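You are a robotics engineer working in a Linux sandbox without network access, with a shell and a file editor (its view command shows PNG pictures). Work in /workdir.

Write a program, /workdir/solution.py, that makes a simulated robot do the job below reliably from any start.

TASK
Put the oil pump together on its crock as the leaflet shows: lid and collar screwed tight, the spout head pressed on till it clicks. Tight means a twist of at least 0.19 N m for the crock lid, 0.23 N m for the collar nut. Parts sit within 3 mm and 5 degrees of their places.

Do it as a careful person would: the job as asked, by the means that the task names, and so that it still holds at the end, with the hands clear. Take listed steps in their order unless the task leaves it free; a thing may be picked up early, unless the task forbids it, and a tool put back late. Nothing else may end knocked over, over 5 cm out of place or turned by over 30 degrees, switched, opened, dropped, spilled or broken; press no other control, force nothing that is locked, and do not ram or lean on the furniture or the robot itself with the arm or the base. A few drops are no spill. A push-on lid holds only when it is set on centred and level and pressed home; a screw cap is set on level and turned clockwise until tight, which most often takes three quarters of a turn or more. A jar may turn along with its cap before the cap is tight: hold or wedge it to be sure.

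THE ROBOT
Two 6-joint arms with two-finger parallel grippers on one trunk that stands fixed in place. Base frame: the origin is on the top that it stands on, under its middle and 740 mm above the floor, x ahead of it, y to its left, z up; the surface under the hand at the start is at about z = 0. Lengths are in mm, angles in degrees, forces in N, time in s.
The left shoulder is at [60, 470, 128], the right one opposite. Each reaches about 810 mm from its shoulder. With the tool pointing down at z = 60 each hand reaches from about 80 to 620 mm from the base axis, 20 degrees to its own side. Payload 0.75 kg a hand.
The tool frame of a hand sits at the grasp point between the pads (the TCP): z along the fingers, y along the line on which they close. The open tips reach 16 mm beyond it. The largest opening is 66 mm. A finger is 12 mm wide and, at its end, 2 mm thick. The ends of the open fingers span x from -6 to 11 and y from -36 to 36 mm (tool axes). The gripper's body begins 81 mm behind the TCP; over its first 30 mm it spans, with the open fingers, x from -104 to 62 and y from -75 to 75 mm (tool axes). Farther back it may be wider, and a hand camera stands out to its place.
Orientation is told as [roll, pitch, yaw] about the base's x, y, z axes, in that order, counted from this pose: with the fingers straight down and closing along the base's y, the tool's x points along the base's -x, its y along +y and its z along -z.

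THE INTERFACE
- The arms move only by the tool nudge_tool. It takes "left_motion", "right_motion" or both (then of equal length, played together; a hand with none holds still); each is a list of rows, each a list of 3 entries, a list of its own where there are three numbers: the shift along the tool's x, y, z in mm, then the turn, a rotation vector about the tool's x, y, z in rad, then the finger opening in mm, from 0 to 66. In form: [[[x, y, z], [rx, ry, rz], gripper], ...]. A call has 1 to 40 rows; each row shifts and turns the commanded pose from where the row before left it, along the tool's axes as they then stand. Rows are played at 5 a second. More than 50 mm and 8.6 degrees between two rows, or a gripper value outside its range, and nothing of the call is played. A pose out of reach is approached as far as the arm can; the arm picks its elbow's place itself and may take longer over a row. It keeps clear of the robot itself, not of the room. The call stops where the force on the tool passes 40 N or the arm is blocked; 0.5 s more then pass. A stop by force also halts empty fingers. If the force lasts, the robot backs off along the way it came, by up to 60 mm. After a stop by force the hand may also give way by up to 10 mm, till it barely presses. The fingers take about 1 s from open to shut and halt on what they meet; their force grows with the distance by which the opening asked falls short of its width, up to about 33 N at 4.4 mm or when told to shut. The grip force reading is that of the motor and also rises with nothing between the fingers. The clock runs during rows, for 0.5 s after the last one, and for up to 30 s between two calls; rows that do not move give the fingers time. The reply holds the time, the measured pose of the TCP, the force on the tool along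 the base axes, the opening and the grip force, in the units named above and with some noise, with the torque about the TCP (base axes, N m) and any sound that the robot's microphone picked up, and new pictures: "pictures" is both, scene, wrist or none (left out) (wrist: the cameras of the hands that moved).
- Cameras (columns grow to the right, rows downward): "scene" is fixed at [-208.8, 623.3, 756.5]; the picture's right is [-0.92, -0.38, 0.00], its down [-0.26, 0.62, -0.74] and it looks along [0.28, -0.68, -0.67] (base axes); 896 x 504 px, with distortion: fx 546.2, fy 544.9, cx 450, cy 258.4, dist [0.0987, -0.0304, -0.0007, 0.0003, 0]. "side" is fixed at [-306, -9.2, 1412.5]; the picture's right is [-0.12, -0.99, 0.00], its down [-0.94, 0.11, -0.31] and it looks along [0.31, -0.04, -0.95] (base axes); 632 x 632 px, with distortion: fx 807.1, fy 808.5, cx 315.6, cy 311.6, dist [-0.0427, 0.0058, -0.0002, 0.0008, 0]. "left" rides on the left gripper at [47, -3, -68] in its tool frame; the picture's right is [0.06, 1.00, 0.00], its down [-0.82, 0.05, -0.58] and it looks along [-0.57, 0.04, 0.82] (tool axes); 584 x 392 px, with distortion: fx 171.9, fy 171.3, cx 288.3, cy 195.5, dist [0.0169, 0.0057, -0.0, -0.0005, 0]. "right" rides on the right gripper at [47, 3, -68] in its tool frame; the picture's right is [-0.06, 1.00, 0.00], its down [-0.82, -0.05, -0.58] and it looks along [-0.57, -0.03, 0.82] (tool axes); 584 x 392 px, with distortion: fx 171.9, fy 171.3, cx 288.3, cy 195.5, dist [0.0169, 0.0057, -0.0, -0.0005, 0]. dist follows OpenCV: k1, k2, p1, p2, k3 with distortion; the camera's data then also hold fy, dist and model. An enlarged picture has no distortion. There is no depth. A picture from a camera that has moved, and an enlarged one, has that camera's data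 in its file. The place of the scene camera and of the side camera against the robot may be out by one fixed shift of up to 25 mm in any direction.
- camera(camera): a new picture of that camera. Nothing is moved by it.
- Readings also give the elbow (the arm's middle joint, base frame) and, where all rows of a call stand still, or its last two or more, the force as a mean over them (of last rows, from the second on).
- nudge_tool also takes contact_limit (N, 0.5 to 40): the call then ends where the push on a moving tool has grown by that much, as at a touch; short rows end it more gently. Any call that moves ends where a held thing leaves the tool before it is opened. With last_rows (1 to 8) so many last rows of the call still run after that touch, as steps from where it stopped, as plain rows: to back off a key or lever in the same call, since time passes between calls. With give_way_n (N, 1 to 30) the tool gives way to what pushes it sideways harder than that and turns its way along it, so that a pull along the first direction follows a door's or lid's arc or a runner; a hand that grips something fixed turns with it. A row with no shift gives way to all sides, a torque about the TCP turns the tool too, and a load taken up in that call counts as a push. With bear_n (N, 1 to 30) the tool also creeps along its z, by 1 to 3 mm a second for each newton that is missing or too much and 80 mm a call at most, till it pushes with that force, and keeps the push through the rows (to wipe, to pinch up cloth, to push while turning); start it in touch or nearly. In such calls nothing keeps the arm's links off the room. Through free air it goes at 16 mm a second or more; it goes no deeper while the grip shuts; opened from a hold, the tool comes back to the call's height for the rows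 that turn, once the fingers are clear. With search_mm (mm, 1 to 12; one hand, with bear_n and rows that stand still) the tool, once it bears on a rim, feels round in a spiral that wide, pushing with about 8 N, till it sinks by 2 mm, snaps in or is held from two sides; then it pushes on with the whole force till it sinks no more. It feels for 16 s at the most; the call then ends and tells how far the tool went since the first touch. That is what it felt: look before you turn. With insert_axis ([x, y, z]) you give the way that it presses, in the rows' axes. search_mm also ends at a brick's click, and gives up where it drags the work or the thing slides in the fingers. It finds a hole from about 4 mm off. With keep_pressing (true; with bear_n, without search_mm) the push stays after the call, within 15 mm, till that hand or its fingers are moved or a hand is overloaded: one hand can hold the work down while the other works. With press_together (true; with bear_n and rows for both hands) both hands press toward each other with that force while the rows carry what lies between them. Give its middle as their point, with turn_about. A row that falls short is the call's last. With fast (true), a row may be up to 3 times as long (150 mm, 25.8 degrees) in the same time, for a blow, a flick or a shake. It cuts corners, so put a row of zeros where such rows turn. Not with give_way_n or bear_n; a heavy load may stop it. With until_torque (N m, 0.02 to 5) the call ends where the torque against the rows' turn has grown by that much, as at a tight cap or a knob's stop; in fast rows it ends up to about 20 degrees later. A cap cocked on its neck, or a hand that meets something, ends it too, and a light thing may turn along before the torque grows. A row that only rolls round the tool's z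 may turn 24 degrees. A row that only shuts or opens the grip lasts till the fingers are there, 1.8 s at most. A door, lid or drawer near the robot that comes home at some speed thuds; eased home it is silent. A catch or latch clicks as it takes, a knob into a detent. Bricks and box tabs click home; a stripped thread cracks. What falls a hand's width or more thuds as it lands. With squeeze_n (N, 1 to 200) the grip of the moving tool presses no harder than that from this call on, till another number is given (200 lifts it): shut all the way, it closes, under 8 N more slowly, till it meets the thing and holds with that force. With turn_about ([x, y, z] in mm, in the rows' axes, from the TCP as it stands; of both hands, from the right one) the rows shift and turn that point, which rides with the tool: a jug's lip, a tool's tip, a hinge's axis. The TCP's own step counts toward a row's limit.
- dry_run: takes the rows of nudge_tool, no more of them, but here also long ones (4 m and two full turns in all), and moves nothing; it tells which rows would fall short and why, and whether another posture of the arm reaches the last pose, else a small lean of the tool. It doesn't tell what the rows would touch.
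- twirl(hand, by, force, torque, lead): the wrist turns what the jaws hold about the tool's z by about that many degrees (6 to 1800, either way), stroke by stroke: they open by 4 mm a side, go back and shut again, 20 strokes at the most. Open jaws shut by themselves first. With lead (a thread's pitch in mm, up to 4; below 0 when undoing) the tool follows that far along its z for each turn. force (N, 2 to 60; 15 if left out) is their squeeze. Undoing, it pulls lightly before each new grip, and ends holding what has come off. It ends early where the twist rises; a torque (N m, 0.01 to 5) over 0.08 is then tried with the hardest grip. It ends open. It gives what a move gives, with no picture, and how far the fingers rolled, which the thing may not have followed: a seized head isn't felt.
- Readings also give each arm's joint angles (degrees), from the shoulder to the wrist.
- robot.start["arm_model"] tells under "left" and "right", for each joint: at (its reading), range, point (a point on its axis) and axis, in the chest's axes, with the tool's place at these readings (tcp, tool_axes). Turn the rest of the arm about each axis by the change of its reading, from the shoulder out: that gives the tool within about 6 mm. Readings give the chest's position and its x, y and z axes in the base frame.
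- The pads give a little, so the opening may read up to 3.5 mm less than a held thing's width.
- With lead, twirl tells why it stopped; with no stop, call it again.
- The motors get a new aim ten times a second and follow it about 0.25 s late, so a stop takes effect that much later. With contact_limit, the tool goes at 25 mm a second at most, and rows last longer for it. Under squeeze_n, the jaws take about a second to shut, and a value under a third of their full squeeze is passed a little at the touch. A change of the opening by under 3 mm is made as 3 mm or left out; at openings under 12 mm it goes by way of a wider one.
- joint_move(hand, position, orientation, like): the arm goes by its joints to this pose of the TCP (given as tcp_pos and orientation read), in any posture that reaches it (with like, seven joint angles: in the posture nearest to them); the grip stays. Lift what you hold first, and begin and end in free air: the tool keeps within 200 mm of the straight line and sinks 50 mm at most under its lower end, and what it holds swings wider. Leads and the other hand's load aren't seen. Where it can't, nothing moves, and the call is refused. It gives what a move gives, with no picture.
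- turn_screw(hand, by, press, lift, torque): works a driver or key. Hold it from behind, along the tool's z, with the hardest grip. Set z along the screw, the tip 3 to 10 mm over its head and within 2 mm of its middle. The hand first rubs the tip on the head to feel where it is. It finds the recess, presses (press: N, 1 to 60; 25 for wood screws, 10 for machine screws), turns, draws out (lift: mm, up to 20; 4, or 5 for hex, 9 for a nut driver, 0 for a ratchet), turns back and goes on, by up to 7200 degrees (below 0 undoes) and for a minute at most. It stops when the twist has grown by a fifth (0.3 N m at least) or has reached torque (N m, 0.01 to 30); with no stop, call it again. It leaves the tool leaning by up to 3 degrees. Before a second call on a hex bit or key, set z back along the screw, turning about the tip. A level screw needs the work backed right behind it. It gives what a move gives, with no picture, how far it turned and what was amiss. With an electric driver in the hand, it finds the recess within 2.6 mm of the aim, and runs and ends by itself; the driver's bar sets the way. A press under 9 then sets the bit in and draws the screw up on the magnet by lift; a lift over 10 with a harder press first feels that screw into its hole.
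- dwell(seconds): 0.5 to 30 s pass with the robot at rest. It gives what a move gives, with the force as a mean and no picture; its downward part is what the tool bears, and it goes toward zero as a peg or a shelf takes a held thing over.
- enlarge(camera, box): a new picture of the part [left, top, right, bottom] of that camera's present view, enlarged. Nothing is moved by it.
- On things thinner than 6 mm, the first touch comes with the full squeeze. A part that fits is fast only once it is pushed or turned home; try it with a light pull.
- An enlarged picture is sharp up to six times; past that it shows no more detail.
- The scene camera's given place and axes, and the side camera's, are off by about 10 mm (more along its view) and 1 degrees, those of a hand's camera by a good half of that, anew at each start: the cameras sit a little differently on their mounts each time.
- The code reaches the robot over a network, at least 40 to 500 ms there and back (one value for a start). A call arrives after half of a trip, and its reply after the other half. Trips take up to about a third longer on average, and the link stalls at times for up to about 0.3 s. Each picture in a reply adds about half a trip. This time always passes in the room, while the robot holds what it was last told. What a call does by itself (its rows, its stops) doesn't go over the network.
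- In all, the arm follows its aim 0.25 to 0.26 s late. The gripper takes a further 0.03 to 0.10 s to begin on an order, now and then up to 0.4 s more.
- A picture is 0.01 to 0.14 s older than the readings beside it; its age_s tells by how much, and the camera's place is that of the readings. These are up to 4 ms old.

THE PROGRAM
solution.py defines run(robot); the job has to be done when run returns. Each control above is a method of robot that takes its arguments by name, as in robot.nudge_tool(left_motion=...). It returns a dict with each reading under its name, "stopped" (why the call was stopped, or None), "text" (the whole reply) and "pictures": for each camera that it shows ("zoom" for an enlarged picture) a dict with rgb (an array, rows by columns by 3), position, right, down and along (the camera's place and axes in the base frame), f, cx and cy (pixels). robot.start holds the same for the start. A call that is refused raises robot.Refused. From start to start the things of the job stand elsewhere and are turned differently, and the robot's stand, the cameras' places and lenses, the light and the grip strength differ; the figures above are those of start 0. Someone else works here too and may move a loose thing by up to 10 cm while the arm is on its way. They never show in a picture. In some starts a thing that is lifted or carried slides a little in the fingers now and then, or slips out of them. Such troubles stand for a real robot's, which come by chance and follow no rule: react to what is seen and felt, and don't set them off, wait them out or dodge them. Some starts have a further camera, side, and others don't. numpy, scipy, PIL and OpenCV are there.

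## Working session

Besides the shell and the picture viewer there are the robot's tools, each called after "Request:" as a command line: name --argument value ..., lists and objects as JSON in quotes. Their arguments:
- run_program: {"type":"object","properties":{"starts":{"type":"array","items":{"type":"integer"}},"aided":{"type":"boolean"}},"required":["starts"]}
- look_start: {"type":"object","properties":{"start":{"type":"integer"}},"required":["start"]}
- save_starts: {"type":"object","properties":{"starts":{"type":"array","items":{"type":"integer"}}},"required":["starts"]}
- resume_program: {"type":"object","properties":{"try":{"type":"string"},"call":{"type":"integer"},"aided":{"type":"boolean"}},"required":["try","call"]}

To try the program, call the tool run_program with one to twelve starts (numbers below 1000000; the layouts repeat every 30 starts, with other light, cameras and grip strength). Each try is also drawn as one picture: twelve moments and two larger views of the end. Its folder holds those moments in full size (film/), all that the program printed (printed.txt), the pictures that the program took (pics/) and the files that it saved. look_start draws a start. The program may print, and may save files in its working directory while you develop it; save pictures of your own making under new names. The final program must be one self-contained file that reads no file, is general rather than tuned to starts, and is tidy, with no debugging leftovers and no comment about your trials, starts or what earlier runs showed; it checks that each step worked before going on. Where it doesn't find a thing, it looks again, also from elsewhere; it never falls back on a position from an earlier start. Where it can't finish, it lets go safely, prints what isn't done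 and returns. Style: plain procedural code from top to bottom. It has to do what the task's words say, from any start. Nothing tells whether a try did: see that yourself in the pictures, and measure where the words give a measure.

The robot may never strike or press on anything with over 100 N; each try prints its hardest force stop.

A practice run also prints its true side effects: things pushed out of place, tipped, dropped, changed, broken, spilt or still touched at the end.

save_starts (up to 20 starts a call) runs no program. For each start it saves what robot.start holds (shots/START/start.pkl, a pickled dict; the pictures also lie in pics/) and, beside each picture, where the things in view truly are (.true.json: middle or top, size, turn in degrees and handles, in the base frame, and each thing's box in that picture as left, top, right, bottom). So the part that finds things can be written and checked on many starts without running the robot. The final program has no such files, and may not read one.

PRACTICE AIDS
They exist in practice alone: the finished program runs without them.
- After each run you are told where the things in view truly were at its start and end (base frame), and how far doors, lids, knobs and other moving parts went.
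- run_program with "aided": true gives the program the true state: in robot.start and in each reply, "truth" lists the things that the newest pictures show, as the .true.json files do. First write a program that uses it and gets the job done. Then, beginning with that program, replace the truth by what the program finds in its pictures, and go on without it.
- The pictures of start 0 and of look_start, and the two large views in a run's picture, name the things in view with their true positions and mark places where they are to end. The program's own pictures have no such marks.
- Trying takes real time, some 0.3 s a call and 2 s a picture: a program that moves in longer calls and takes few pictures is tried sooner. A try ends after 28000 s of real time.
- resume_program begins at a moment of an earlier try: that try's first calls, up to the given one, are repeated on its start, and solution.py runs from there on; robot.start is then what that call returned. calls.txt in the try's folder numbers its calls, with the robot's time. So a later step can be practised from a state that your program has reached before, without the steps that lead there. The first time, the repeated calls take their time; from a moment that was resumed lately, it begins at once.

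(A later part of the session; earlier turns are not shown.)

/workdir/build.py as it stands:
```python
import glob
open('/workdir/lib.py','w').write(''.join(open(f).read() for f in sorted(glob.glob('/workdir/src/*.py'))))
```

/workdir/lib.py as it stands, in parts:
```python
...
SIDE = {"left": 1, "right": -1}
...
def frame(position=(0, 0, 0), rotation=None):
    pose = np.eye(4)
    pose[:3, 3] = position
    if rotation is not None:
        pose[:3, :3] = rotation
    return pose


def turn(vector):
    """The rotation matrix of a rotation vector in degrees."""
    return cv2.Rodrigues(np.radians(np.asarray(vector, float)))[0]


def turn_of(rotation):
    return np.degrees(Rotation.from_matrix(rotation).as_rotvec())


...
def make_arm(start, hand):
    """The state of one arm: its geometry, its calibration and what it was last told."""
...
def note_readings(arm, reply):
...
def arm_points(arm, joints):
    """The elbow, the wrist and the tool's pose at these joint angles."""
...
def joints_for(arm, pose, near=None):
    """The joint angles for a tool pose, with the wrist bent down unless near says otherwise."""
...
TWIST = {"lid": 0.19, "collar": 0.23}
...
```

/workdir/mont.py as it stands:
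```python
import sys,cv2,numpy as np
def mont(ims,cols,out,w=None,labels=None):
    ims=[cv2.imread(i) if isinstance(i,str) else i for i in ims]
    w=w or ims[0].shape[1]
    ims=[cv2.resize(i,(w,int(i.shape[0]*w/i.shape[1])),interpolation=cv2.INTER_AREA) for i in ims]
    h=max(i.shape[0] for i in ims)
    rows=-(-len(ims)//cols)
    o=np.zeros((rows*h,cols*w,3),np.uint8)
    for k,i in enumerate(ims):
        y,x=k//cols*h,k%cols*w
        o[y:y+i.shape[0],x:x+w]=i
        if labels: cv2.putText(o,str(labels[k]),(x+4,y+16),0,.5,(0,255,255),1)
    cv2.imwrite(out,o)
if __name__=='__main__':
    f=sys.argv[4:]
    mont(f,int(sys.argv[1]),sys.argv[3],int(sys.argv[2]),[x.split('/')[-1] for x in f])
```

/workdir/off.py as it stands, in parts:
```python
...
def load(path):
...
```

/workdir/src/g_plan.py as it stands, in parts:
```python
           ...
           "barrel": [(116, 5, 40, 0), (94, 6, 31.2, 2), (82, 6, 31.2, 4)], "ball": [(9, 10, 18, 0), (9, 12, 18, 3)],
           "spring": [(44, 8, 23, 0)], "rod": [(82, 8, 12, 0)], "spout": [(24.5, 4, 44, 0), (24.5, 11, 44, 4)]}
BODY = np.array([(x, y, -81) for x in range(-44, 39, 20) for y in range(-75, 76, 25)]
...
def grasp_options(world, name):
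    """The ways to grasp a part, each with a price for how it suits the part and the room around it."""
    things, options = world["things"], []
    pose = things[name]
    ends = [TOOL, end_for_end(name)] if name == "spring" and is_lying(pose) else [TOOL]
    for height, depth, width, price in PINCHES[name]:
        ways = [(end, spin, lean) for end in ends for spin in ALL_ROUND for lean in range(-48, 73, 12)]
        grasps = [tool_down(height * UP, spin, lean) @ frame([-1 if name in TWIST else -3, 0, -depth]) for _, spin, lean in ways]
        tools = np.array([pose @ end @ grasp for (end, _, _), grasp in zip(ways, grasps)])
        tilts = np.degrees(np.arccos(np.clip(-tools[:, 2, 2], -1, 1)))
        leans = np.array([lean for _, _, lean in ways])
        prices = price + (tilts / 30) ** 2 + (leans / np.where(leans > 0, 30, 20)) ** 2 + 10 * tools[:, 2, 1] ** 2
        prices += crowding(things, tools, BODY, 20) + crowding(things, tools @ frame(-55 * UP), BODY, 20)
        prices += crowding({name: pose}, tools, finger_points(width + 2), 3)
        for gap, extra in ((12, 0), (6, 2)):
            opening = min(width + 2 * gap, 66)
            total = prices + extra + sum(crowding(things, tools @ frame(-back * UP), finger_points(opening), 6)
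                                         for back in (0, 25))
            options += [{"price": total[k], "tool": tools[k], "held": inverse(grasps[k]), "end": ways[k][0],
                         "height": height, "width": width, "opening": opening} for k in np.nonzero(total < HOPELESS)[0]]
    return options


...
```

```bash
        v=old(w,arm,box); v['n']=N[0]; v['items']={}
        pickle.dump((dict(v,log=None,maps={}),np.round(np.exp(v['log'])-15).astype(np.uint8),dict(w['things']),list(w['stack'])),open('views/%04d.pkl'%N[0],'wb')); return v
    @hook('refit')
    def _(old,views,parts,about,dev,reaches,hiders=()):
        c,s=old(views,parts,about,dev,reaches,hiders)
        if len(views)==1:
            v=views[0]; v['items'].update({n:c@p for n,p in parts}); im=draw(v,v['items'].items()); cv2.putText(im,str(v['n']),(4,16),0,.5,(0,0,255),1); cv2.imwrite('s/%04d.jpg'%v['n'],im)
            log('  fit','+'.join(n for n,p in parts),step_of(inverse(about)@c@about),'%.2f'%s,'at',(c@parts[-1][1])[:3,3])
        return c,s
    @hook('fit_resting')
    def _(old,w,views,name,pose,reaches):
        s,p=old(w,views,name,pose,reaches)
        if len(views)<=3: log('  score',name,len(views),'%.2f'%s,p[:3,3],'tilt %.0f'%angle(p[:3,2],UP))
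        return s,p
    @hook('plan_grasp')
    def _(old,w,arm,name):
        t=time.process_time(); o=old(w,arm,name); log('plan',name,'price %.1f'%o['price'],'direct',o['direct'],'lean %.0f'%angle(o['held'][:3,2],-UP),'tilt %.0f'%angle(o['tool'][:3,2],-UP),o['height'],o['opening'],reading_for(arm,o['tool']),'%.1fs'%(time.process_time()-t)); return o
    J=[]
    @hook('jog')
    def _(old,w,arm,change):
        r=old(w,arm,change); J.append((true_tool(arm),arm['force'].copy())); return r
    @hook('settle')
    def _(old,w,arm,goal,held,across,along):
        J.clear(); m=miss(arm,goal,held)
        try: old(w,arm,goal,held,across,along)
        finally: log('  settle',len(J),m[3:],'->',miss(arm,goal,held))
    @hook('glide')
    def _(old,w,arm,begin,end,held,stride):
        J.clear(); ok=old(w,arm,begin,end,held,stride); way=end[:3,3]-begin[:3,3]; n=max(1,int(np.ceil(np.linalg.norm(way)/stride))); lag=[];lat=[]
        for k,(T,F) in enumerate(J[:n]):
            d=begin[:3,3]+way*(k+1)/n-(T@held)[:3,3]; lag.append(d@unit(way)); lat.append(np.linalg.norm(d-lag[-1]*unit(way)))
        log('  glide',ok,'%.0f->%.0f now %.1f'%(begin[2,3],end[2,3],(true_tool(arm)@held)[2,3]),'lag',np.array(lag),'lat %.1f'%max(lat),'Fz',[int(F[2]) for T,F in J]); return ok
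    @hook('set_grip')
    def _(old,w,arm,opening,*a):
        old(w,arm,opening,*a); log('  grip',opening,'->',arm['width'],w['robot'].last[arm['name']+'_grasp_force'])
    @hook('screw')
    def _(old,w,arm,deg,**k):
        j=arm['joints'][5]; t,s=old(w,arm,deg,**k); log('  screw %.1f did %.1f twist %.2f'%(deg,j-arm['joints'][5],t),true_tool(arm)[:3,3],'F',arm['force']); return t,s
    @hook('mount')
    def _(old,w,name):
        keep(w,'w_%s_%d'%(name,N[0])); log('=====',name); old(w,name); tr(w,name,'crock')
EOF
cat > solution.py <<'EOF'
import sys; sys.path.insert(0,'/workdir')
import dev, lib
from dev import *
def run(robot):
    hooks(); w=new_world(robot); w['robot']=Spy(robot)
    try:
        lib.explore(w)
        for name in list(STEPS)[:-1]: lib.mount(w,name)
        keep(w,'w_spout_%d'%N[0])
    except Exception: log(traceback.format_exc()); print(traceback.format_exc()[-600:])
EOF
cat > sh.py <<'EOF'
import sys,glob,cv2
from mont import mont
d=glob.glob('runs/%s*'%sys.argv[1])[0]; a,b=int(sys.argv[2]),int(sys.argv[3]); cols=int(sys.argv[4]) if len(sys.argv)>4 else 4
ims=[cv2.imread(f) for f in sorted(glob.glob(d+'/s/*.jpg')) if a<=int(f[-8:-4])<=b]
mont([cv2.resize(i,(584,392)) for i in ims],cols,'v/a.png',min(584,1600//cols)); print(len(ims))
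EOF
cat > t2.py <<'EOF'
from off import *
import lib
lib.can_reach=lambda *a:True
for s in [0,6,9,12,14,15,17]:
    w,views,T=data(s); w['things']=pickle.load(open(f'v/things{s}.pkl','rb')); w['tried']=[]; th=w['things']
    for n in('spout','lid'): th[n]=search(w,views_of(views,'left'),n,th['blue'][:3,3],260,{})[0]
    c=np.array([187.,-20,0]); th['crock']=frame(c)
    for n in STEPS:
        a=w['arms']['right' if n in ON_GREEN else 'left']; t=time.time()
        try:
            o=plan_grasp(w,a,n); pr,g=plan_entry(w,a,n,o['held'])
            print(s,n,'%.1f'%o['price'],o['direct'],'lean %.0f tilt %.0f'%(angle(o['held'][:3,2],-UP),angle(o['tool'][:3,2],-UP)),o['height'],o['opening'],reading_for(a,o['tool'])[3:].round(),'entry %.1f'%pr,reading_for(a,g@inverse(o['held']))[3:].round(),'%.1fs'%(time.time()-t))
        except Mishap as e: print(s,e)
        th[n]=frame(c+STEPS[n][0]*UP)
EOF
python t2.py
```

```text
0 lid 8.4 True lean 0 tilt 1 28.5 66 [-3. 58. -1.] entry 0.4 [ -3.  90. -74.] 3.3s
0 barrel 4.8 True lean 12 tilt 12 116 64 [ 2. 76.  1.] entry 0.0 [ 1. 91.  3.] 3.7s
0 ball 7.1 True lean 0 tilt 0 9 42 [ 2. 51. 30.] entry 0.0 [ 2. 90.  3.] 3.4s
0 spring 4.4 True lean 0 tilt 0 44 47 [ 2. 60.  1.] entry 0.0 [ 2. 96.  3.] 3.2s
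0 rod 4.6 True lean 0 tilt 0 82 36 [ 2. 66. -0.] entry 0.3 [  2. 104.  53.] 3.3s
0 collar 5.4 True lean 12 tilt 6 13 66 [ -6.  43. -50.] entry 0.2 [-2. 85. -4.] 3.6s
0 spout 5.8 True lean 12 tilt 12 24.5 66 [ 4. 58. 25.] entry 1.0 [  9. 102. 104.] 2.2s
6 lid 9.6 True lean 12 tilt 4 28.5 66 [ -1.  54. -13.] entry 0.0 [-2. 73.  2.] 3.2s
6 barrel 13.0 True lean 48 tilt 40 116 64 [-14.  75. -15.] entry 0.1 [-4. 37. 12.] 1.5s
6 ball 8.9 True lean 0 tilt 0 9 42 [  4.  49. 146.] entry 0.0 [ 4. 89. -4.] 3.2s
6 spring 28.4 True lean 72 tilt 19 44 47 [ 12.  24. -15.] entry 3.1 [ 68. 112.  69.] 0.6s
6 rod 4.6 True lean 0 tilt 0 82 36 [ 4. 68.  1.] entry 0.3 [  4. 104. -54.] 3.0s
6 collar 5.7 True lean 0 tilt 1 13 66 [ -1.  49. -20.] entry 1.5 [ -1. 108. 102.] 3.4s
6 spout 5.8 True lean 12 tilt 12 24.5 66 [ 3. 59.  6.] entry 1.1 [ -13.  104. -106.] 2.1s
9 lid 8.4 True lean 0 tilt 0 28.5 66 [ 2. 54.  0.] entry 0.4 [  2.  90. -73.] 3.2s
9 barrel 4.8 True lean 12 tilt 12 116 64 [ 2. 56. -6.] entry 0.0 [ 1. 89. -3.] 3.6s
9 ball 7.3 True lean 0 tilt 0 9 42 [ -0.  48. -32.] entry 0.0 [-0. 87. -3.] 3.4s
9 spring 21.0 True lean 72 tilt 16 44 47 [  21.   49. -113.] entry 2.9 [ 64. 110.  71.] 0.9s
9 rod 4.6 True lean 0 tilt 0 82 36 [-0. 65. -0.] entry 0.3 [ -0. 102. -52.] 3.1s
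9 collar 5.5 True lean 0 tilt 0 13 66 [ 2. 49.  3.] entry 1.5 [   2.  106. -103.] 3.6s
9 spout 8.3 True lean 0 tilt 26 24.5 66 [-21.  61.  -9.] entry 2.5 [   2.  107. -143.] 2.1s
12 lid 8.4 True lean 0 tilt 1 28.5 66 [-2. 57.  4.] entry 0.5 [ -2.  89. -74.] 3.1s
12 barrel 11.4 True lean 48 tilt 37 116 64 [-17.  73. -18.] entry 0.1 [-6. 38. 13.] 2.8s
12 ball 7.0 True lean 0 tilt 0 9 42 [ 2. 49. -3.] entry 0.0 [ 2. 90. -3.] 3.3s
12 spring 4.4 True lean 0 tilt 0 44 47 [ 2. 58. -2.] entry 0.0 [ 2. 96. -3.] 3.1s
12 rod 4.6 True lean 0 tilt 0 82 36 [ 2. 67.  2.] entry 0.3 [  2. 104. -53.] 3.1s
12 collar 5.7 True lean 0 tilt 1 13 66 [ -1.  46. -20.] entry 1.5 [ -2. 105. 105.] 3.5s
12 spout 5.8 True lean 12 tilt 12 24.5 66 [ -8.  58. -23.] entry 1.0 [ 10. 100. 103.] 2.3s
14 lid 8.4 True lean 0 tilt 0 28.5 66 [ 3. 57. -1.] entry 0.5 [ 4. 90. 74.] 2.9s
14 barrel 4.8 True lean 12 tilt 12 116 64 [-2. 58.  2.] entry 0.0 [-2. 90.  1.] 3.6s
14 ball 7.0 True lean 0 tilt 0 9 42 [-1. 50.  3.] entry 0.0 [-1. 89.  1.] 3.1s
14 spring 17.6 True lean 72 tilt 20 44 47 [-28.  41.  79.] entry 2.7 [ 64. 112.  65.] 0.6s
14 rod 4.6 True lean 0 tilt 0 82 36 [-1. 66. -2.] entry 0.3 [ -1. 103.  51.] 2.8s
14 collar 5.8 True lean 0 tilt 1 13 66 [ 4. 48. -9.] entry 1.5 [  4. 106. 104.] 3.3s
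14 spout 5.8 True lean 12 tilt 11 24.5 66 [ -3.  58. -27.] entry 1.0 [ 16. 102. 102.] 2.1s
15 lid 8.4 True lean 0 tilt 1 28.5 66 [-1. 55. -4.] entry 0.4 [ -1.  89. -72.] 2.9s
15 barrel 4.8 True lean 12 tilt 12 116 64 [ 3. 56. -4.] entry 0.0 [ 1. 88.  7.] 3.4s
15 ball 6.8 True lean 0 tilt 0 9 42 [ 2. 47.  0.] entry 0.0 [ 2. 87. -3.] 3.1s
15 spring 4.4 True lean 0 tilt 0 44 47 [ 2. 54. -1.] entry 0.0 [ 2. 93. -3.] 2.8s
15 rod 4.6 True lean 0 tilt 0 82 36 [ 2. 64. -4.] entry 0.3 [  2. 101. -53.] 3.0s
15 collar 5.4 True lean 12 tilt 6 13 66 [ -7.  43. -56.] entry 0.2 [ 0. 84. -3.] 3.4s
15 spout 16.8 True lean 36 tilt 45 24.5 66 [-23.  79. -43.] entry 0.8 [ 30.  70. -60.] 0.8s
17 lid 8.4 True lean 0 tilt 1 28.5 66 [-1. 60.  2.] entry 0.4 [ -1.  91. -71.] 3.1s
17 barrel 12.3 True lean 48 tilt 39 116 64 [36. 64. 28.] entry 0.3 [-22.  39.  31.] 2.7s
17 ball 7.0 True lean 0 tilt 0 9 42 [ 2. 47. -2.] entry 0.0 [ 2. 87.  2.] 3.3s
17 there is no room to grasp the spring
17 rod 4.6 True lean 0 tilt 0 82 36 [ 2. 64.  1.] entry 0.3 [  2. 102.  52.] 3.0s
17 collar 5.7 True lean 0 tilt 1 13 66 [-0. 53. 39.] entry 1.4 [  -1.  108. -101.] 3.2s
17 spout 5.8 True lean 12 tilt 12 24.5 66 [ 1. 64.  8.] entry 1.1 [ 11. 103. 107.] 2.0s
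```

```bash
cd /workdir; python - <<'EOF'
s=open('src/g_plan.py').read()
s=s.replace('''"spring": [(44, 8, 23, 0)], "rod": [(82, 8, 12, 0)], "spout"''','''"spring": [(44, 8, 23, 0), (44, 11, 23, 1), (46, 13, 23, 4)], "rod": [(82, 8, 12, 0), (82, 13, 12, 3)],
           "spout"''')
s=s.replace('''+ 10 * tools[:, 2, 1] ** 2
''','''+ 10 * tools[:, 2, 1] ** 2
        prices += (4 if name in TWIST else 2) * (leans != 0)
''')
open('src/g_plan.py','w').write(s)
EOF
python build.py; sed -i 's/for s in \[0,6,9,12,14,15,17\]/for s in [4,6,9,14,17]/; s/^            print(s,n,/            if n in("spring",) or o["held"][2,2]>-.99: print(s,n,/' t2.py; python t2.py
```

```text
4 spring 16.5 True lean 48 tilt 41 44 47 [-33.  78. 142.] entry 1.5 [ 43. 103.  69.] 3.5s
6 barrel 15.0 True lean 48 tilt 40 116 64 [-14.  75. -15.] entry 0.1 [-4. 37. 12.] 1.5s
6 spring 20.1 True lean 72 tilt 19 44 47 [ 12.  25. -15.] entry 3.1 [ 70. 103.  68.] 2.2s
9 spring 18.2 True lean 48 tilt 40 44 47 [  39.   64. -139.] entry 1.6 [-45. 103. -69.] 3.6s
14 spring 16.7 True lean 60 tilt 32 44 47 [-50.  41. 103.] entry 2.0 [ 54. 109.  67.] 2.8s
17 barrel 14.3 True lean 48 tilt 39 116 64 [36. 64. 28.] entry 0.3 [-22.  39.  31.] 2.8s
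17 spring 22.2 True lean 72 tilt 20 44 47 [  8.  26. -15.] entry 3.2 [72. 91. 64.] 1.9s
```

Request:
run_program --starts '[1,0]' --aided true

```text
start 1: the program ran to its end; ended at 789 s after 593 calls; force stops 0; side effects: none; picture: runs/023_start1/film.png
truly, at the start (base frame, mm): pump barrel middle [170.0, -296.0, 68.0], turned -62.0 degrees; valve ball middle [283.0, -202.0, 17.0], turned 152.0 degrees; pump spring middle [157.0, -171.0, 34.0], turned 83.0 degrees; piston rod middle [117.0, -290.0, 56.0], turned -90.0 degrees; crock lid middle [227.0, 220.0, 31.0], turned -90.0 degrees; collar nut middle [131.0, 85.0, 11.0], turned -100.0 degrees; spout head middle [6.0, 307.0, 17.0], turned -67.0 degrees; oil pump leaflet middle [435.0, -29.0, 133.0], turned -97.0 degrees; stoneware crock middle [187.0, -20.0, 54.0], turned -90.0 degrees; blue drying board middle [167.0, 220.0, 4.0], turned -90.0 degrees; green drying board middle [167.0, -250.0, 15.0], turned -90.0 degrees
truly, at the end (base frame, mm): pump barrel middle [187.0, -20.0, 88.0], turned -134.0 degrees; valve ball middle [187.0, -20.0, 40.0], turned 77.0 degrees; pump spring middle [188.0, -20.0, 78.0], turned 84.0 degrees; piston rod middle [187.0, -20.0, 152.0], turned -134.0 degrees; crock lid middle [187.0, -20.0, 117.0], turned -43.0 degrees; collar nut middle [187.0, -20.0, 145.0], turned -65.0 degrees; spout head middle [6.0, 307.0, 17.0], turned -67.0 degrees; stoneware crock middle [187.0, -20.0, 54.0], turned -90.0 degrees; green drying board middle [167.0, -250.0, 15.0], turned -90.0 degrees; oil pump leaflet middle [435.0, -29.0, 133.0], turned -97.0 degrees; blue drying board middle [167.0, 220.0, 4.0], turned -90.0 degrees; napkin middle [362.0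, -571.0, 16.0], its own corners [[402.0, -603.0, 1.0], [350.0, -662.0, 16.0], [258.0, -541.0, 1.0], [460.0, -445.0, 1.0]], 34% lying open
The lid caught on its way in; aiming again.
The barrel caught on its way in; aiming again.
The collar caught on its way in; aiming again.

start 0: the program ran to its end; ended at 998 s after 507 calls; force stops 0; side effects: none; picture: runs/023_start0/film.png
truly, at the start (base frame, mm): pump barrel middle [71.0, -350.0, 60.0], turned -38.0 degrees; valve ball middle [156.0, -165.0, 17.0], turned 26.0 degrees; pump spring middle [267.0, -188.0, 34.0], turned -82.0 degrees; piston rod middle [119.0, -278.0, 56.0], turned -95.0 degrees; crock lid middle [252.0, 157.0, 31.0], turned 111.0 degrees; collar nut middle [23.0, 155.0, 16.0], turned 78.0 degrees; spout head middle [50.0, 314.0, 25.0], turned -177.0 degrees; oil pump leaflet middle [434.0, -51.0, 133.0], turned -92.0 degrees; napkin middle [362.0, -571.0, 16.0], its own corners [[402.0, -603.0, 1.0], [350.0, -662.0, 16.0], [258.0, -541.0, 1.0], [460.0, -445.0, 1.0]], 34% lying open; stoneware crock middle [187.0, -20.0, 54.0], turned -90.0 degrees; blue drying board middle [167.0, 220.0, 4.0], turned -90.0 degrees; green drying board middle [171.0, -241.0, 15.0], turned -93.0 degrees
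truly, at the end (base frame, mm): pump barrel middle [188.0, -22.0, 88.0], turned -143.0 degrees; valve ball middle [188.0, -22.0, 40.0], turned 117.0 degrees; pump spring middle [188.0, -22.0, 78.0], turned -96.0 degrees; piston rod middle [188.0, -22.0, 152.0], turned -149.0 degrees; crock lid middle [188.0, -21.0, 117.0], turned 28.0 degrees; collar nut middle [188.0, -21.0, 142.0], turned -151.0 degrees; spout head middle [50.0, 314.0, 25.0], turned -177.0 degrees; stoneware crock middle [188.0, -21.0, 54.0], turned -92.0 degrees; green drying board middle [170.0, -241.0, 15.0], turned -92.0 degrees; oil pump leaflet middle [434.0, -51.0, 133.0], turned -92.0 degrees; blue drying board middle [167.0, 220.0, 4.0], turned -90.0 degrees; napkin middle [362.0, -571.0, 16.0], its own corners [[402.0, -603.0, 1.0], [350.0, -662.0, 16.0], [258.0, -541.0, 1.0], [460.0, -445.0, 1.0]], 34% lying open
The spring caught on its way in; aiming again.
```

```bash
cd /workdir; grep -v "score" runs/023_start1/trace.txt | cut -c1-230 | head -120
```

```text
[43]   fit crock [-0.  -0.  -0.   1.1 -0.4  0.8] 0.62 at [192.  -22.4   0.8]
[43] KEPT w_lid_43
[43] ===== lid
[45]   fit lid [-1.4  0.2 -0.   0.1  0.4  1.2] 0.72 at [232.6 217.1   9.7]
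[46] plan lid price 8.4 direct True lean 0 tilt 1 28.5 66 [ 56.3   1.4 126.   -2.2  54.1   2.8] 2.8s
[48]   fit lid [ 0.3 -0.  -0.   0.7  0.8  0.5] 0.71 at [233.3 218.   10.2]
[50]   settle 2 [ -0.5  -1.1 -21.2] -> [-0.1 -0.2 -0.2  0.   0.1  1.5]
[56]   glide True 90->58 now 57.6 lag [ 1.1 -0.6 -0.1  0.7  0.1 -0.1] lat 1.5 Fz [5, 5, 6, 5, 4, 5]
[59]   glide True 58->50 now 49.0 lag [-0.5  1.3 -0.7] lat 0.8 Fz [3, 4, 4]
[59]   settle 0 [-0.6 -0.3  0.7] -> [ 0.   0.1 -0.  -0.6 -0.3  0.7]
[60]   grip 0 -> 52.0 32.9
[64]   glide True 49->73 now 73.4 lag [ 2.6  0.1  1.1 -0.7] lat 3.4 Fz [-8, -8, -9, -8]
[66]   settle 1 [ 0.8 -4.   9.9] -> [ 1.  -0.8 -0.2  0.4 -1.8 -1.5]
[67]   fit lid [-0.2 -0.2  0.2  0.   0.4  0.2] 0.66 at [257.2 -22.4 122.1]
[67]   fit crock [-0.  -0.  -0.   0.5  1.3 -0. ] 0.64 at [192.5 -21.1   0.8]
[67]   fit crock [-0.  -0.  -0.  -0.   0.  -0.1] 0.55 at [192.4 -21.    0.7]
[79]   settle 12 [ 40.4 -50.5   6.5] -> [ 0.6 -0.4  0.1  0.7 -0.5  0.2]
[80]   fit lid [-0.  -0.1  0.   0.   0.  -0. ] 0.71 at [193.6 -20.7 116. ]
[81]   settle 1 [ 0.8 -0.6  0.2] -> [ 0.3 -0.2  0.1  0.4  0.3  0.8]
[87]   glide False 116->101 now 108.9 lag [ 0.4 -2.2  0.3  3.1  5.5  8.2] lat 1.9 Fz [3, 1, -5, 2, 3, -7]
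[90]   glide True 148->162 now 166.2 lag [ 1.3  1.7 -3.9] lat 0.6 Fz [-8, -5, -6]
[94]   settle 3 [ 3.1 -2.2  9.2] -> [ 0.3 -0.3 -0.3  1.4 -0.9 -2.1]
[95]   fit lid [ 0.1  0.1  0.  -0.   0.   0. ] 0.67 at [257.6 -20.1 121.8]
[95]   fit crock [-0.  -0.  -0.   0.3 -0.1  0.3] 0.70 at [192.8 -21.2   1. ]
[95]   fit crock [-0.  -0.  -0.  -0.1  0.  -0. ] 0.61 at [192.7 -21.2   1. ]
[105]   settle 10 [ 42.2 -48.9   5.6] -> [ 0.3 -0.2 -0.   1.  -0.1  1.1]
[106]   fit lid [-0.  -0.2 -0.   0.   0.  -0.1] 0.71 at [193.7 -20.3 117.3]
[107]   settle 1 [ 1.1 -0.1  1.1] -> [-0.1  0.   0.1 -0.1 -0.4  0.8]
[113]   glide True 116->101 now 103.5 lag [-0.7  1.7 -2.1  0.3  2.3  2.6] lat 0.5 Fz [3, 3, 3, 2, 0, 5]
[115]   glide False 101->99 now 103.5 lag [4.6] lat 0.4 Fz [9, -6]
[116]   grip 66 -> 65.8 0.2
[117]   grip 66 -> 65.8 0.1
[119]   glide True 143->149 now 146.8 lag [1.8 2.3] lat 0.6 Fz [-6, 0]
[123]   settle 3 [ 1.2 -2.5 -1.7] -> [-0.   0.2  0.   0.7  1.4 -0.8]
[126]   glide True 146->140 now 139.8 lag [ 3.1  4.  -0.2] lat 1.0 Fz [-2, 2, 5]
[126]   settle 0 [0.3 0.2 0.2] -> [-0.1  0.1  0.1  0.3  0.2  0.2]
[127]   grip 0 -> 52.5 32.9
[128]   screw 156.0 did 155.4 twist 0.10 [191.7 -20.9 137. ] F [-0.8  0.6 12.2]
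[129]   screw 156.0 did 155.7 twist 0.07 [192.8 -21.8 135.4] F [ 0.4 -2.5 13.7]
[130]   grip 66 -> 65.6 0.1
[132]   glide True 136->143 now 139.8 lag [3.4 2.8] lat 6.4 Fz [0, -2]
[135]   settle 1 [ 3.   5.2 -0.7] -> [ 0.2  0.6 -0.2  1.2  0.8 -0.8]
[138]   glide True 142->135 now 135.2 lag [-0.2  0.5 -0.3] lat 2.1 Fz [-2, 2, 3]
[144]   settle 6 [ 0.8 -1.2  0.3] -> [ 0.1  0.2 -0.3  0.1  0.3  0.1]
[145]   grip 0 -> 51.5 32.7
[146]   screw 156.0 did 155.4 twist 0.11 [191.6 -20.8 133.8] F [-0.4 -5.7 12.9]
[147]   screw 156.0 did 156.0 twist 0.06 [192.4 -21.5 132.2] F [-2.2  3.4  9.1]
[148]   grip 66 -> 65.0 0.1
[150]   glide True 132->140 now 133.3 lag [3.7 6.7] lat 9.3 Fz [1, -4]
[152]   settle 1 [-3.  -2.6 -0.7] -> [ 0.4  0.5 -0.1 -0.1 -1.4  0.5]
[155]   glide True 140->132 now 133.7 lag [ 1.4 -1.3  1.5] lat 1.2 Fz [-2, -1, 1]
[156]   settle 1 [ 0.4 -0.1 -1.5] -> [-0.1 -0.2  0.1  0.1 -0.1 -0.2]
[157]   grip 0 -> 52.6 33.6
[158]    !! stopped in row 24 (left hand): the torque grew by the amount asked; the commanded pose is now the measured one left joints allow a turn about the tool's z of: [240.0, -110.0] | stopped in row 24 (left hand): the torque
[158]   screw 156.0 did 92.6 twist -0.10 [190.2 -21.1 131.1] F [ 0.9 -2.8  1.6]
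[159]   screw 4.0 did 1.4 twist 0.24 [190.1 -20.7 131.3] F [ 0.6 -6.8 15.1]
[160]   screw 1.9 did 1.8 twist 0.28 [190.1 -20.2 131.6] F [-1.1  0.8 17.3]
[161]   screw 1.5 did 1.5 twist 0.37 [190.1 -20.1 131.6] F [-0.8 -4.5 24.4]
[162]   screw 1.5 did 1.3 twist 0.34 [190.1 -20.1 131.7] F [-0.3 -1.6 20.9]
[163]   screw 1.5 did 1.3 twist 0.32 [190.1 -20.  131.6] F [-0.6 -2.2 21.3]
[164]   screw 1.5 did 1.4 twist 0.36 [190.1 -20.  131.6] F [-0.9 -1.7 21. ]
[165]   screw 1.5 did 1.6 twist 0.42 [190.1 -19.9 131.6] F [ 0.1 -2.9 20.3]
[166]   grip 66 -> 65.1 0.0
[171]   glide True 133->163 now 163.5 lag [ 6.4  7.8  7.7  1.7 -0.6] lat 3.5 Fz [2, -5, -4, -4, -6]
[173]   fit crock+lid [-0.  -0.  -0.  -0.7 -1.1  0.4] 0.74 at [191.9 -22.3  95.3]
[173]   fit lid [ 0.1  0.2 -0.  -0.  -0.1  0.1] 0.62 at [191.9 -22.2  95.4]
[173]   truth lid [187.0, -20.0, 117.0] yaw -42.0 tilt 0 [94.0, 140.0] {}
[173]   truth crock [187.0, -20.0, 54.0] yaw -90.0 tilt 0 [0.0, 108.0] {}
[173] KEPT w_barrel_173
[173] ===== barrel
[176]   fit crock+lid [ 0.  -0.   0.   0.3 -2.   0.6] 0.73 at [192.3 -24.3  95.9]
[178]   fit barrel [ 0.  -0.  -0.  -0.6  0.7  0.4] 0.65 at [ 170.9 -300.6    8.4]
[179] plan barrel price 5.1 direct True lean 0 tilt 0 116 64 [ 57.1 -26.2 134.8   1.8  70.7   3.5] 3.8s
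[181]   fit barrel [ 0.  -0.   0.  -0.   0.1  0.4] 0.65 at [ 170.9 -300.4    8.4]
[182]   settle 1 [  4.   -0.3 -16.8] -> [-0.4 -0.   0.2  0.6  0.3 -6. ]
[188]   glide True 169->137 now 137.3 lag [ 0.1  0.7  0.1  0.5 -0.6 -0.1] lat 1.0 Fz [6, 4, 4, 3, 5, 4]
[191]   glide True 137->129 now 130.5 lag [ 1.6 -0.7  1.1] lat 1.0 Fz [4, 5, 4]
[192]   settle 1 [-1.  -0.2 -1.1] -> [-0.  -0.4  0.   0.2 -0.2  0.1]
[193]   grip 0 -> 38.6 19.1
[197]   glide True 129->153 now 153.1 lag [ 1.5  0.6 -0.7  0.1] lat 1.1 Fz [-7, -6, -6, -7]
[199]   settle 1 [ 2.   1.1 15.8] -> [-0.4 -0.8  0.  -0.1  1.5 -0.4]
[200]   fit barrel [-0.5  0.3 -0.4 -1.4 -0.5  0.5] 0.54 at [224.7 -34.8 155.7]
[200]   fit crock+lid [ 0.  -0.  -0.   0.6 -1.5 -0.3] 0.68 at [192.9 -25.8  95.6]
[200]   fit lid [-0.   0.  -0.   0.  -0.1 -0.3] 0.65 at [192.8 -25.7  95.3]
[205]   settle 5 [19.  26.9  7.7] -> [-0.5 -0.4  0.1  0.2 -0.9  0.1]
[206]   fit barrel [ 0.1  0.   0.1  0.1  0.3 -0. ] 0.52 at [192.1 -26.5 148.5]
[206]   fit lid [-0.   0.   0.  -0.5 -0.3  0.5] 0.66 at [193.3 -25.4  95.8]
[211]   settle 5 [ 0.2 -1.5 -0.4] -> [ 0.  -0.  -0.  -0.3  0.2 -1.3]
[216]   glide False 149->134 now 147.2 lag [ 1.4 -2.4  2.4  3.9 10.9] lat 1.0 Fz [1, 7, 8, 5, -7]
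[218]   glide True 268->278 now 277.8 lag [-0.4  0.2] lat 1.3 Fz [-9, 0]
[220]   settle 1 [-1.1 -1.   9.9] -> [-0.5 -0.5  0.2 -1.1 -0.  -0.2]
[221]   fit barrel [-0.2  0.  -0.2 -0.1 -0.5  0.2] 0.54 at [222.8 -35.8 156.7]
[221]   fit crock+lid [ 0.  -0.   0.  -0.6 -0.3 -0.5] 0.69 at [192.7 -25.8  95.2]
[221]   fit lid [-0.   0.  -0.   0.1 -0.   0.1] 0.64 at [192.6 -25.7  95.3]
[225]   settle 4 [19.6 25.2  8.1] -> [-0.4 -0.4 -0.2 -1.1 -0.7 -0.1]
[226]   fit barrel [-0.  -0.   0.1  0.1  0.1 -0.2] 0.55 at [191.5 -25.2 148.6]
[226]   fit lid [-0.   0.   0.  -0.5 -0.3  0.5] 0.66 at [193.1 -25.5  95.8]
[230]   settle 4 [-1.2 -1.2 -0.3] -> [ 0.   0.  -0.  -0.4  0.3  0.3]
[236]   glide True 149->134 now 133.1 lag [ 1.8  1.   1.6 -0.  -3.6 -0.7] lat 1.5 Fz [8, -3, 7, 6, 8, 7]
[255]   glide True 134->41 now 42.3 lag [ 1.1 -1.   0.9 -0.9  0.   0.1 -0.4 -0.6  1.3  0.6  0.4  1.2  3.7  1.3 -0.7 -1.4 -2.   1.3  1.3] lat 1.7 Fz [6, 7, 6, 6, 5, 6, 4, 4, 5, 4, 3, 4, 2, 3, 4, 4, 2, 0, 4]
[256]   grip 64 -> 63.7 0.1
[261]   glide True 161->191 now 191.8 lag [-0.7  3.9  1.2  0.2 -0.4] lat 1.4 Fz [-4, -3, -5, -6, -4]
[263]   fit crock+lid+barrel [ 0.  -0.  -0.  -0.6  1.5  0.5] 0.67 at [191.7 -24.7  29.5]
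[263]   fit barrel [ 0.3 -0.2 -0.   0.3  0.6  1.6] 0.63 at [191.5 -25.3  31.1]
[263]   truth barrel [187.0, -19.0, 88.0] yaw -134.0 tilt 0 [28.0, 148.0] {}
[263]   truth crock [187.0, -20.0, 54.0] yaw -90.0 tilt 0 [0.0, 108.0] {}
[263] KEPT w_ball_263
[263] ===== ball
[265]   fit ball [-0.  -0.   0.  -0.4  0.8  0. ] 0.33 at [ 286.4 -207.6    8. ]
[266] plan ball price 8.9 direct True lean 0 tilt 0 9 42 [ 50.1  10.2 118.5   1.8  50.6 -93.4] 3.2s
[268]   fit ball [-0.  -0.   0.  -1.6 -0.2 -0. ] 0.27 at [ 284.8 -207.8    8. ]
[270]   settle 2 [  1.9  -2.1 -21.7] -> [-0.1 -0.1  0.1 -0.1  0.9 -0.8]
[276]   glide True 67->35 now 34.5 lag [-0.5  0.1 -0.2  0.8 -0.2 -0.5] lat 1.6 Fz [4, 5, 4, 4, 4, 5]
[279]   glide True 35->27 now 27.7 lag [-0.3 -0.6  0.7] lat 1.2 Fz [1, 2, 4]
[279]   settle 0 [ 0.3 -0.2 -0.7] -> [ 0.2 -0.   0.3  0.3 -0.2 -0.7]
[280]   grip 0 -> 16.8 9.5
[284]   glide True 27->51 now 51.7 lag [ 3.  -0.7  0.7 -0.4] lat 1.1 Fz [-8, -8, -8, -7]
[287]   settle 2 [ 2.1  0.  22.7] -> [ 0.1 -0.1 -0.1 -0.1  0.7  0.3]
[288]   fit ball [ 0.  -0.  -0.  -0.3 -0.  -0.4] 0.10 at [199.7  -4.6 165.1]
[288]   fit crock+lid+barrel [-0.   0.  -0.   0.4  0.1  0.3] 0.72 at [192.1 -24.6  29.8]
```

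```bash
cd /workdir; grep -v "score" runs/023_start1/trace.txt | cut -c1-200 | awk '/===== collar/{f=1} f' | grep -v "settle\|glide True.*lag \[.\{0,20\}\]" | tail -52; grep -h "False" runs/023_start0/trace.txt | cut -c1-200; python sh.py 023_start1 263 500 6
```

```text
[417] ===== collar
[420]   fit crock+lid+barrel+rod [-0.   0.   0.  -0.   1.9 -0.3] 0.64 at [191.6 -22.9 104.7]
[422]   fit collar [-3.3 -1.6  0.1  1.4 -0.8 -0.6] 0.87 at [136.6  81.2  -0.3]
[423] plan collar price 13.0 direct True lean 12 tilt 16 13 66 [ 76.3  11.7 120.8   8.4  35.2 144.8] 3.0s
[425]   fit collar [ 4.4 -1.9  0.1  0.8  2.1  1.6] 0.88 at [137.8  84.2   1.3]
[434]   glide True 61->30 now 30.1 lag [ 2.  -0.5  0.4 -0.3  2.3  0.2] lat 4.2 Fz [0, 2, 1, 2, 4, 4]
[439]   grip 0 -> 50.1 32.8
[447]   fit collar [-0.2 -1.4 -0.   0.2  0.4  1.4] 0.75 at [223.7  -3.8 215.7]
[447]   fit crock+lid+barrel+rod [0.  0.  0.  0.7 1.5 0.1] 0.65 at [192.3 -21.5 104.8]
[447]   fit rod [ 0.2  1.   0.  -1.2  0.2  2.2] 0.66 at [193.5 -21.7 106.9]
[451]   fit collar [-0.9  2.3 -0.9  0.7 -0.1 -1.3] 0.84 at [191.3 -22.6 208.3]
[455]   fit collar [-0.  -0.1 -0.   0.  -0.  -0. ] 0.81 at [192.6 -20.9 211. ]
[476]   glide True 209->174 now 172.7 lag [ 2.7 -1.9 -0.3 -0.2 -1.1 -0.   1.5  3.3 -1.  -0.8 -0.9 -1.2  0.1 -1.2] lat 1.3 Fz [0, 6, 1, 7, 6, 6, 6, 3, 5, 2, 6, 5, 5, 5]
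[488]   glide False 174->136 now 146.5 lag [ 0.5 -2.2  0.7  3.5 -2.4  0.6  2.7 -1.5 -0.2  2.7  4.7  7.8] lat 2.0 Fz [4, 4, 1, 3, 4, -4, 2, 4, 3, 0, 4, -1]
[500]   glide True 167->237 now 238.2 lag [ 3.4  3.9  0.1  0.6 -8.  -0.6  0.8 -1.1  1.7  1.2 -1.2 -0.8] lat 1.6 Fz [-7, -8, -8, -7, -7, -7, -7, -8, -8, -9, -9, -11]
[503]   fit collar [ 1.2 -0.2  1.  -0.6  0.1  0.8] 0.76 at [224.1  -5.1 217.9]
[503]   fit crock+lid+barrel+rod [ 0.   0.   0.  -0.3 -0.1 -0.6] 0.76 at [193.2 -21.8 106.3]
[503]   fit rod [-0.1  0.   0.   0.1 -0.2  1.1] 0.70 at [193.1 -21.7 107.4]
[507]   fit collar [-0.7  0.9 -0.5  0.1  0.  -0.4] 0.81 at [191.8 -20.9 211. ]
[521]   glide True 209->174 now 172.1 lag [-6.6 -3.3  3.4 -0.6  1.6 -2.   0.5  1.8 -2.8 -0.2  0.9  0.7  1.4 -2.3] lat 2.4 Fz [7, -1, 7, 7, 0, 6, 1, 5, 5, 5, 6, 5, 5, 0]
[536]   glide False 174->135 now 140.5 lag [ 0.4 -0.5  1.1 -0.5 -0.   1.7  1.1 -1.1  1.   1.9 -1.7 -0.2  2.6  5.3] lat 1.2 Fz [3, 4, 4, 4, 2, 4, 2, 4, 5, 4, 3, 4, 8, 10, 1]
[537]   grip 66 -> 65.9 0.0
[538]   grip 66 -> 65.9 0.0
[549]   glide True 179->161 now 162.2 lag [-1.6 -2.5  0.1  1.1 -2.4  0.8] lat 1.4 Fz [1, 4, 4, 4, 3, -4]
[552]   grip 0 -> 49.9 33.0
[553]   screw 156.0 did 155.3 twist 0.07 [192.3 -22.7 159.7] F [ 2.1 -4.4 11.3]
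[554]   screw 156.0 did 156.2 twist 0.03 [190.7 -20.3 153.8] F [-3.3 13.8  8.1]
[555]   grip 66 -> 65.6 0.0
[568]   grip 0 -> 49.9 33.0
[569]   screw 156.0 did 155.4 twist 0.06 [191.9 -22.  151.6] F [-2.6  6.7  6.2]
[570]   screw 156.0 did 155.7 twist 0.11 [192.  -21.9 146.9] F [ 1.  -7.9 15. ]
[571]   grip 66 -> 65.4 0.0
[582]   grip 0 -> 49.8 32.6
[583]    !! stopped in row 11 (left hand): the torque grew by the amount asked; the commanded pose is now the measured one left joints allow a turn about the tool's z of: [290.0, -50.0] | stopped in r
[583]   screw 156.0 did 38.9 twist -0.03 [189.4 -23.7 147. ] F [ 2.9 -6.9  2.9]
[584]   screw 4.0 did 2.1 twist 0.24 [188.9 -24.  147.3] F [ 1.3 -8.1 17.5]
[585]   screw 1.8 did 1.0 twist 0.38 [188.5 -24.4 147.2] F [ 0.8 -6.8 19.5]
[586]   grip 66 -> 65.6 0.1
[593]   fit crock+lid+barrel+rod+collar [-0.   0.   0.  -1.1 -1.8  0.3] 0.66 at [190.9 -23.3 131.5]
[593]   fit collar [ 0.1 -0.6 -0.  -0.1 -1.3  5. ] 0.73 at [191.  -21.9 136.4]
[593]   truth collar [187.0, -20.0, 145.0] yaw -65.0 tilt 0 [133.0, 156.0] {}
[593]   truth crock [187.0, -20.0, 54.0] yaw -90.0 tilt 0 [0.0, 108.0] {}
[593] KEPT w_spout_593
[98]   glide False 102->100 now 104.1 lag [4.4] lat 0.4 Fz [11, 6]
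[308]   glide False 158->143 now 159.9 lag [2.2 4.4 9.7] lat 1.5 Fz [-2, 2, -6]
[493]   glide False 161->154 now 166.5 lag [4.8 9.9] lat 1.4 Fz [5, -4]
22
```

View /workdir/v/a.png

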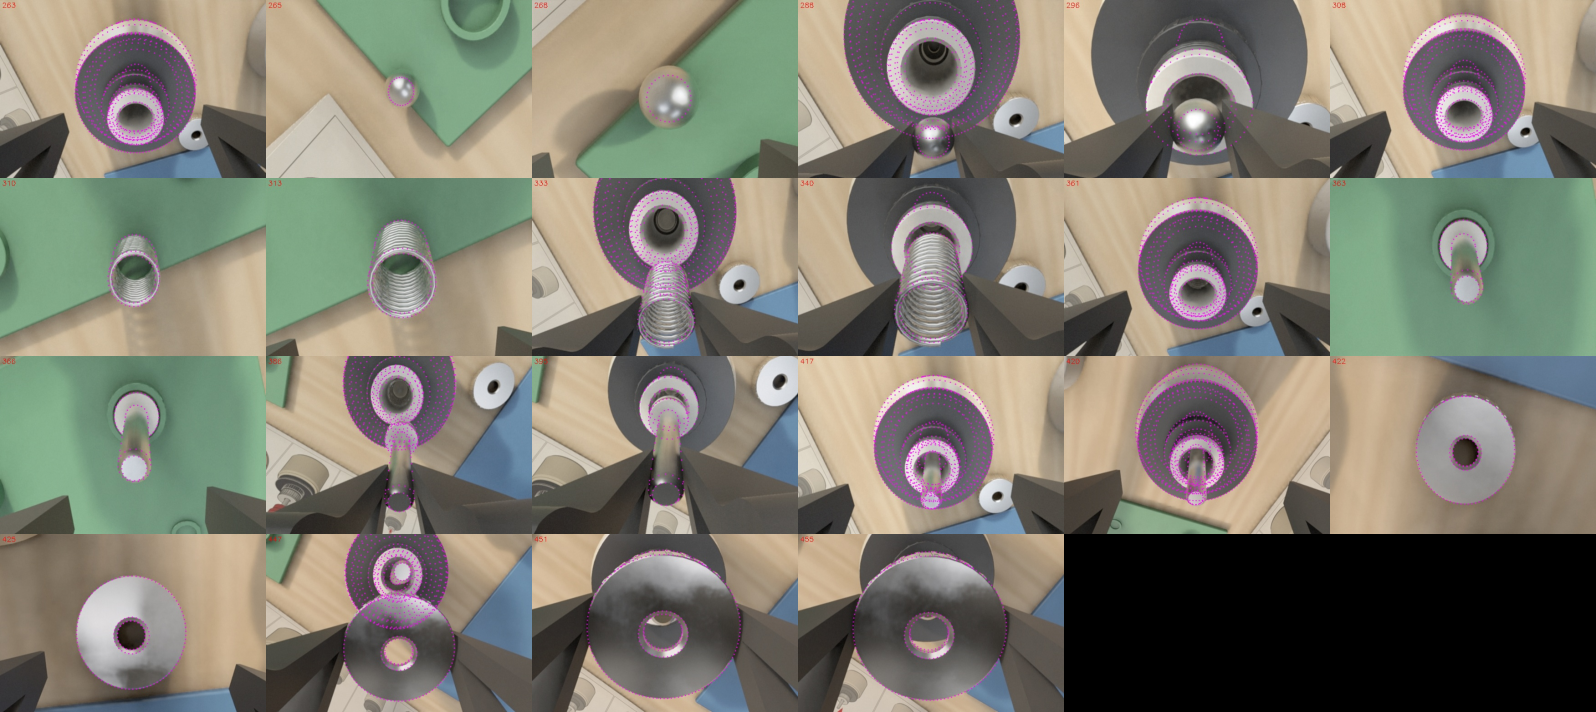

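```bash
cd /workdir; ls runs/*/log.pkl | head -30 | tr '\n' ' '; sed -n 75,77p runs/023_start1/calls.txt | cut -c1-400; cat > t3.py <<'EOF'
import pickle,glob
from lib import *
np.set_printoptions(suppress=True,linewidth=200,precision=3)
def jac(arm,q):
    T=arm_points(arm,q)[2]; J=[]
    for e in np.eye(6):
        U=arm_points(arm,q+.01*e)[2]; J.append(np.r_[(U[:3,3]-T[:3,3])/1000,np.radians(turn_of(U[:3,:3]@T[:3,:3].T))]/np.radians(.01))
    return np.array(J)
arms=None; D=[]
st=pickle.load(open('runs/018_start0/log.pkl','rb'))[0][2]
for f in sorted(glob.glob('runs/0[01]*_start1/log.pkl')):
    log=pickle.load(open(f,'rb'))
    if len(log[0])!=3: continue
    if 'arm_model' in log[0][2] and log[0][2].get('pictures') and 'left' in log[0][2]['pictures']: arms={h:make_arm(log[0][2],h) for h in SIDE}
    if arms is None: continue
    prev=None
    for n,k,r in log:
        if 'left_tcp_pos' not in r: continue
        for h,a in arms.items():
            q0,T0=a['joints'],a['read']; note_readings(a,r); F=np.r_[r.get(h+'_mean force',r[h+'_force']),r[h+'_torque']]; tau=-jac(a,a['joints'])@F
            rows=k.get(h+'_motion')
            if prev and rows and len(rows)==2 and not r['stopped'] and 'bear_n' not in k and np.abs(rows[0][0]).max()>0:
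                aim=joints_for(a,T0@frame(rows[0][0],turn(np.degrees(rows[0][1]))),q0)-q0
                D.append((h=='left',aim,a['joints']-q0,a['tau'],tau,a['joints']))
            a['tau']=tau
        prev=r
print(len(D)); pickle.dump(D,open('v/jogs.pkl','wb'))
for side in (1,0):
    aim,mv,t0,t1,q=[np.array([d[i] for d in D if d[0]==side]) for i in range(1,6)]
    print('side',side,len(aim))
    for j in range(6):
        x=aim[:,j]-mv[:,j]; y=t1[:,j]-t0[:,j]; k=x@y/(x@x); m=np.abs(mv[:,j])>.1
        s=np.sign(mv[m,j])*t1[m,j]
        print(j,'k %.2f res %.3f sd(x) %.3f'%(k,np.std(y-k*x),x.std()),'| after moving: n',m.sum(),'up',np.percentile(t1[mv[:,j]>.1,j],[10,50,90]),'down',np.percentile(t1[mv[:,j]<-.1,j],[10,50,90]),'stuck',np.percentile(t1[np.abs(mv[:,j])<.03,j],[2,98]))
EOF
python t3.py
```

```text
runs/003_start1/log.pkl runs/003_start3/log.pkl runs/004_start12/log.pkl runs/004_start7/log.pkl runs/005_start1/log.pkl runs/005_start15/log.pkl runs/005_start17/log.pkl runs/005_start6/log.pkl runs/006_start1/log.pkl runs/006_start3/log.pkl runs/007_start1/log.pkl runs/007_start4/log.pkl runs/008_start1/log.pkl runs/008_start4/log.pkl runs/009_start4/log.pkl runs/010_start1/log.pkl runs/011_start1/log.pkl runs/012_start1/log.pkl runs/013_start1/log.pkl runs/014_start1/log.pkl runs/015_start1/log.pkl runs/016_start1/log.pkl runs/017_start1/log.pkl runs/018_start0/log.pkl runs/018_start12/log.pkl runs/018_start14/log.pkl runs/018_start15/log.pkl runs/018_start17/log.pkl runs/018_start19/log.pkl runs/018_start2/log.pkl 75 108.1 s nudge_tool
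76 109.0 s nudge_tool
77 110.0 s nudge_tool
547
side 1 74
0 k 0.18 res 0.404 sd(x) 0.129 | after moving: n 14 up [-0.191 -0.015  0.108] down [-0.651 -0.18  -0.023] stuck [-0.724  0.476]
1 k 0.47 res 1.821 sd(x) 0.514 | after moving: n 40 up [-2.478  1.171  1.641] down [-0.337  1.033  4.529] stuck [-2.957  4.695]
2 k -0.01 res 3.171 sd(x) 0.574 | after moving: n 59 up [1.559 4.544 5.49 ] down [-5.119 -4.444 -0.485] stuck [1.324 4.362]
3 k 0.23 res 0.193 sd(x) 0.128 | after moving: n 24 up [-0.046  0.047  0.203] down [-0.21  -0.147  0.139] stuck [-0.205  0.392]
4 k 1.26 res 2.123 sd(x) 0.392 | after moving: n 60 up [-3.601 -2.001  0.221] down [-0.005  2.936  4.477] stuck [-2.877  3.745]
5 k 0.06 res 0.051 sd(x) 0.169 | after moving: n 30 up [-0.019  0.005  0.064] down [-0.08  -0.011  0.054] stuck [-0.041  0.045]
side 0 473
0 k 0.32 res 0.315 sd(x) 0.154 | after moving: n 119 up [-0.09   0.159  0.369] down [-0.262 -0.09   0.169] stuck [-0.504  0.581]
1 k 0.53 res 0.998 sd(x) 0.381 | after moving: n 131 up [-1.195  0.086  1.585] down [-0.481  0.188  0.82 ] stuck [-1.936  1.854]
2 k 3.06 res 2.054 sd(x) 0.314 | after moving: n 242 up [0.872 3.068 4.538] down [-3.813 -2.454  0.038] stuck [-2.786  3.323]
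3 k 0.68 res 0.181 sd(x) 0.164 | after moving: n 120 up [-0.052  0.099  0.246] down [-0.232 -0.047  0.144] stuck [-0.322  0.298]
4 k 0.83 res 1.407 sd(x) 0.248 | after moving: n 246 up [-2.478 -0.23   1.177] down [-0.48   1.652  3.629] stuck [-2.272  3.457]
5 k 0.05 res 0.036 sd(x) 0.217 | after moving: n 193 up [-0.013  0.02   0.05 ] down [-0.05  -0.014  0.029] stuck [-0.059  0.054]
```

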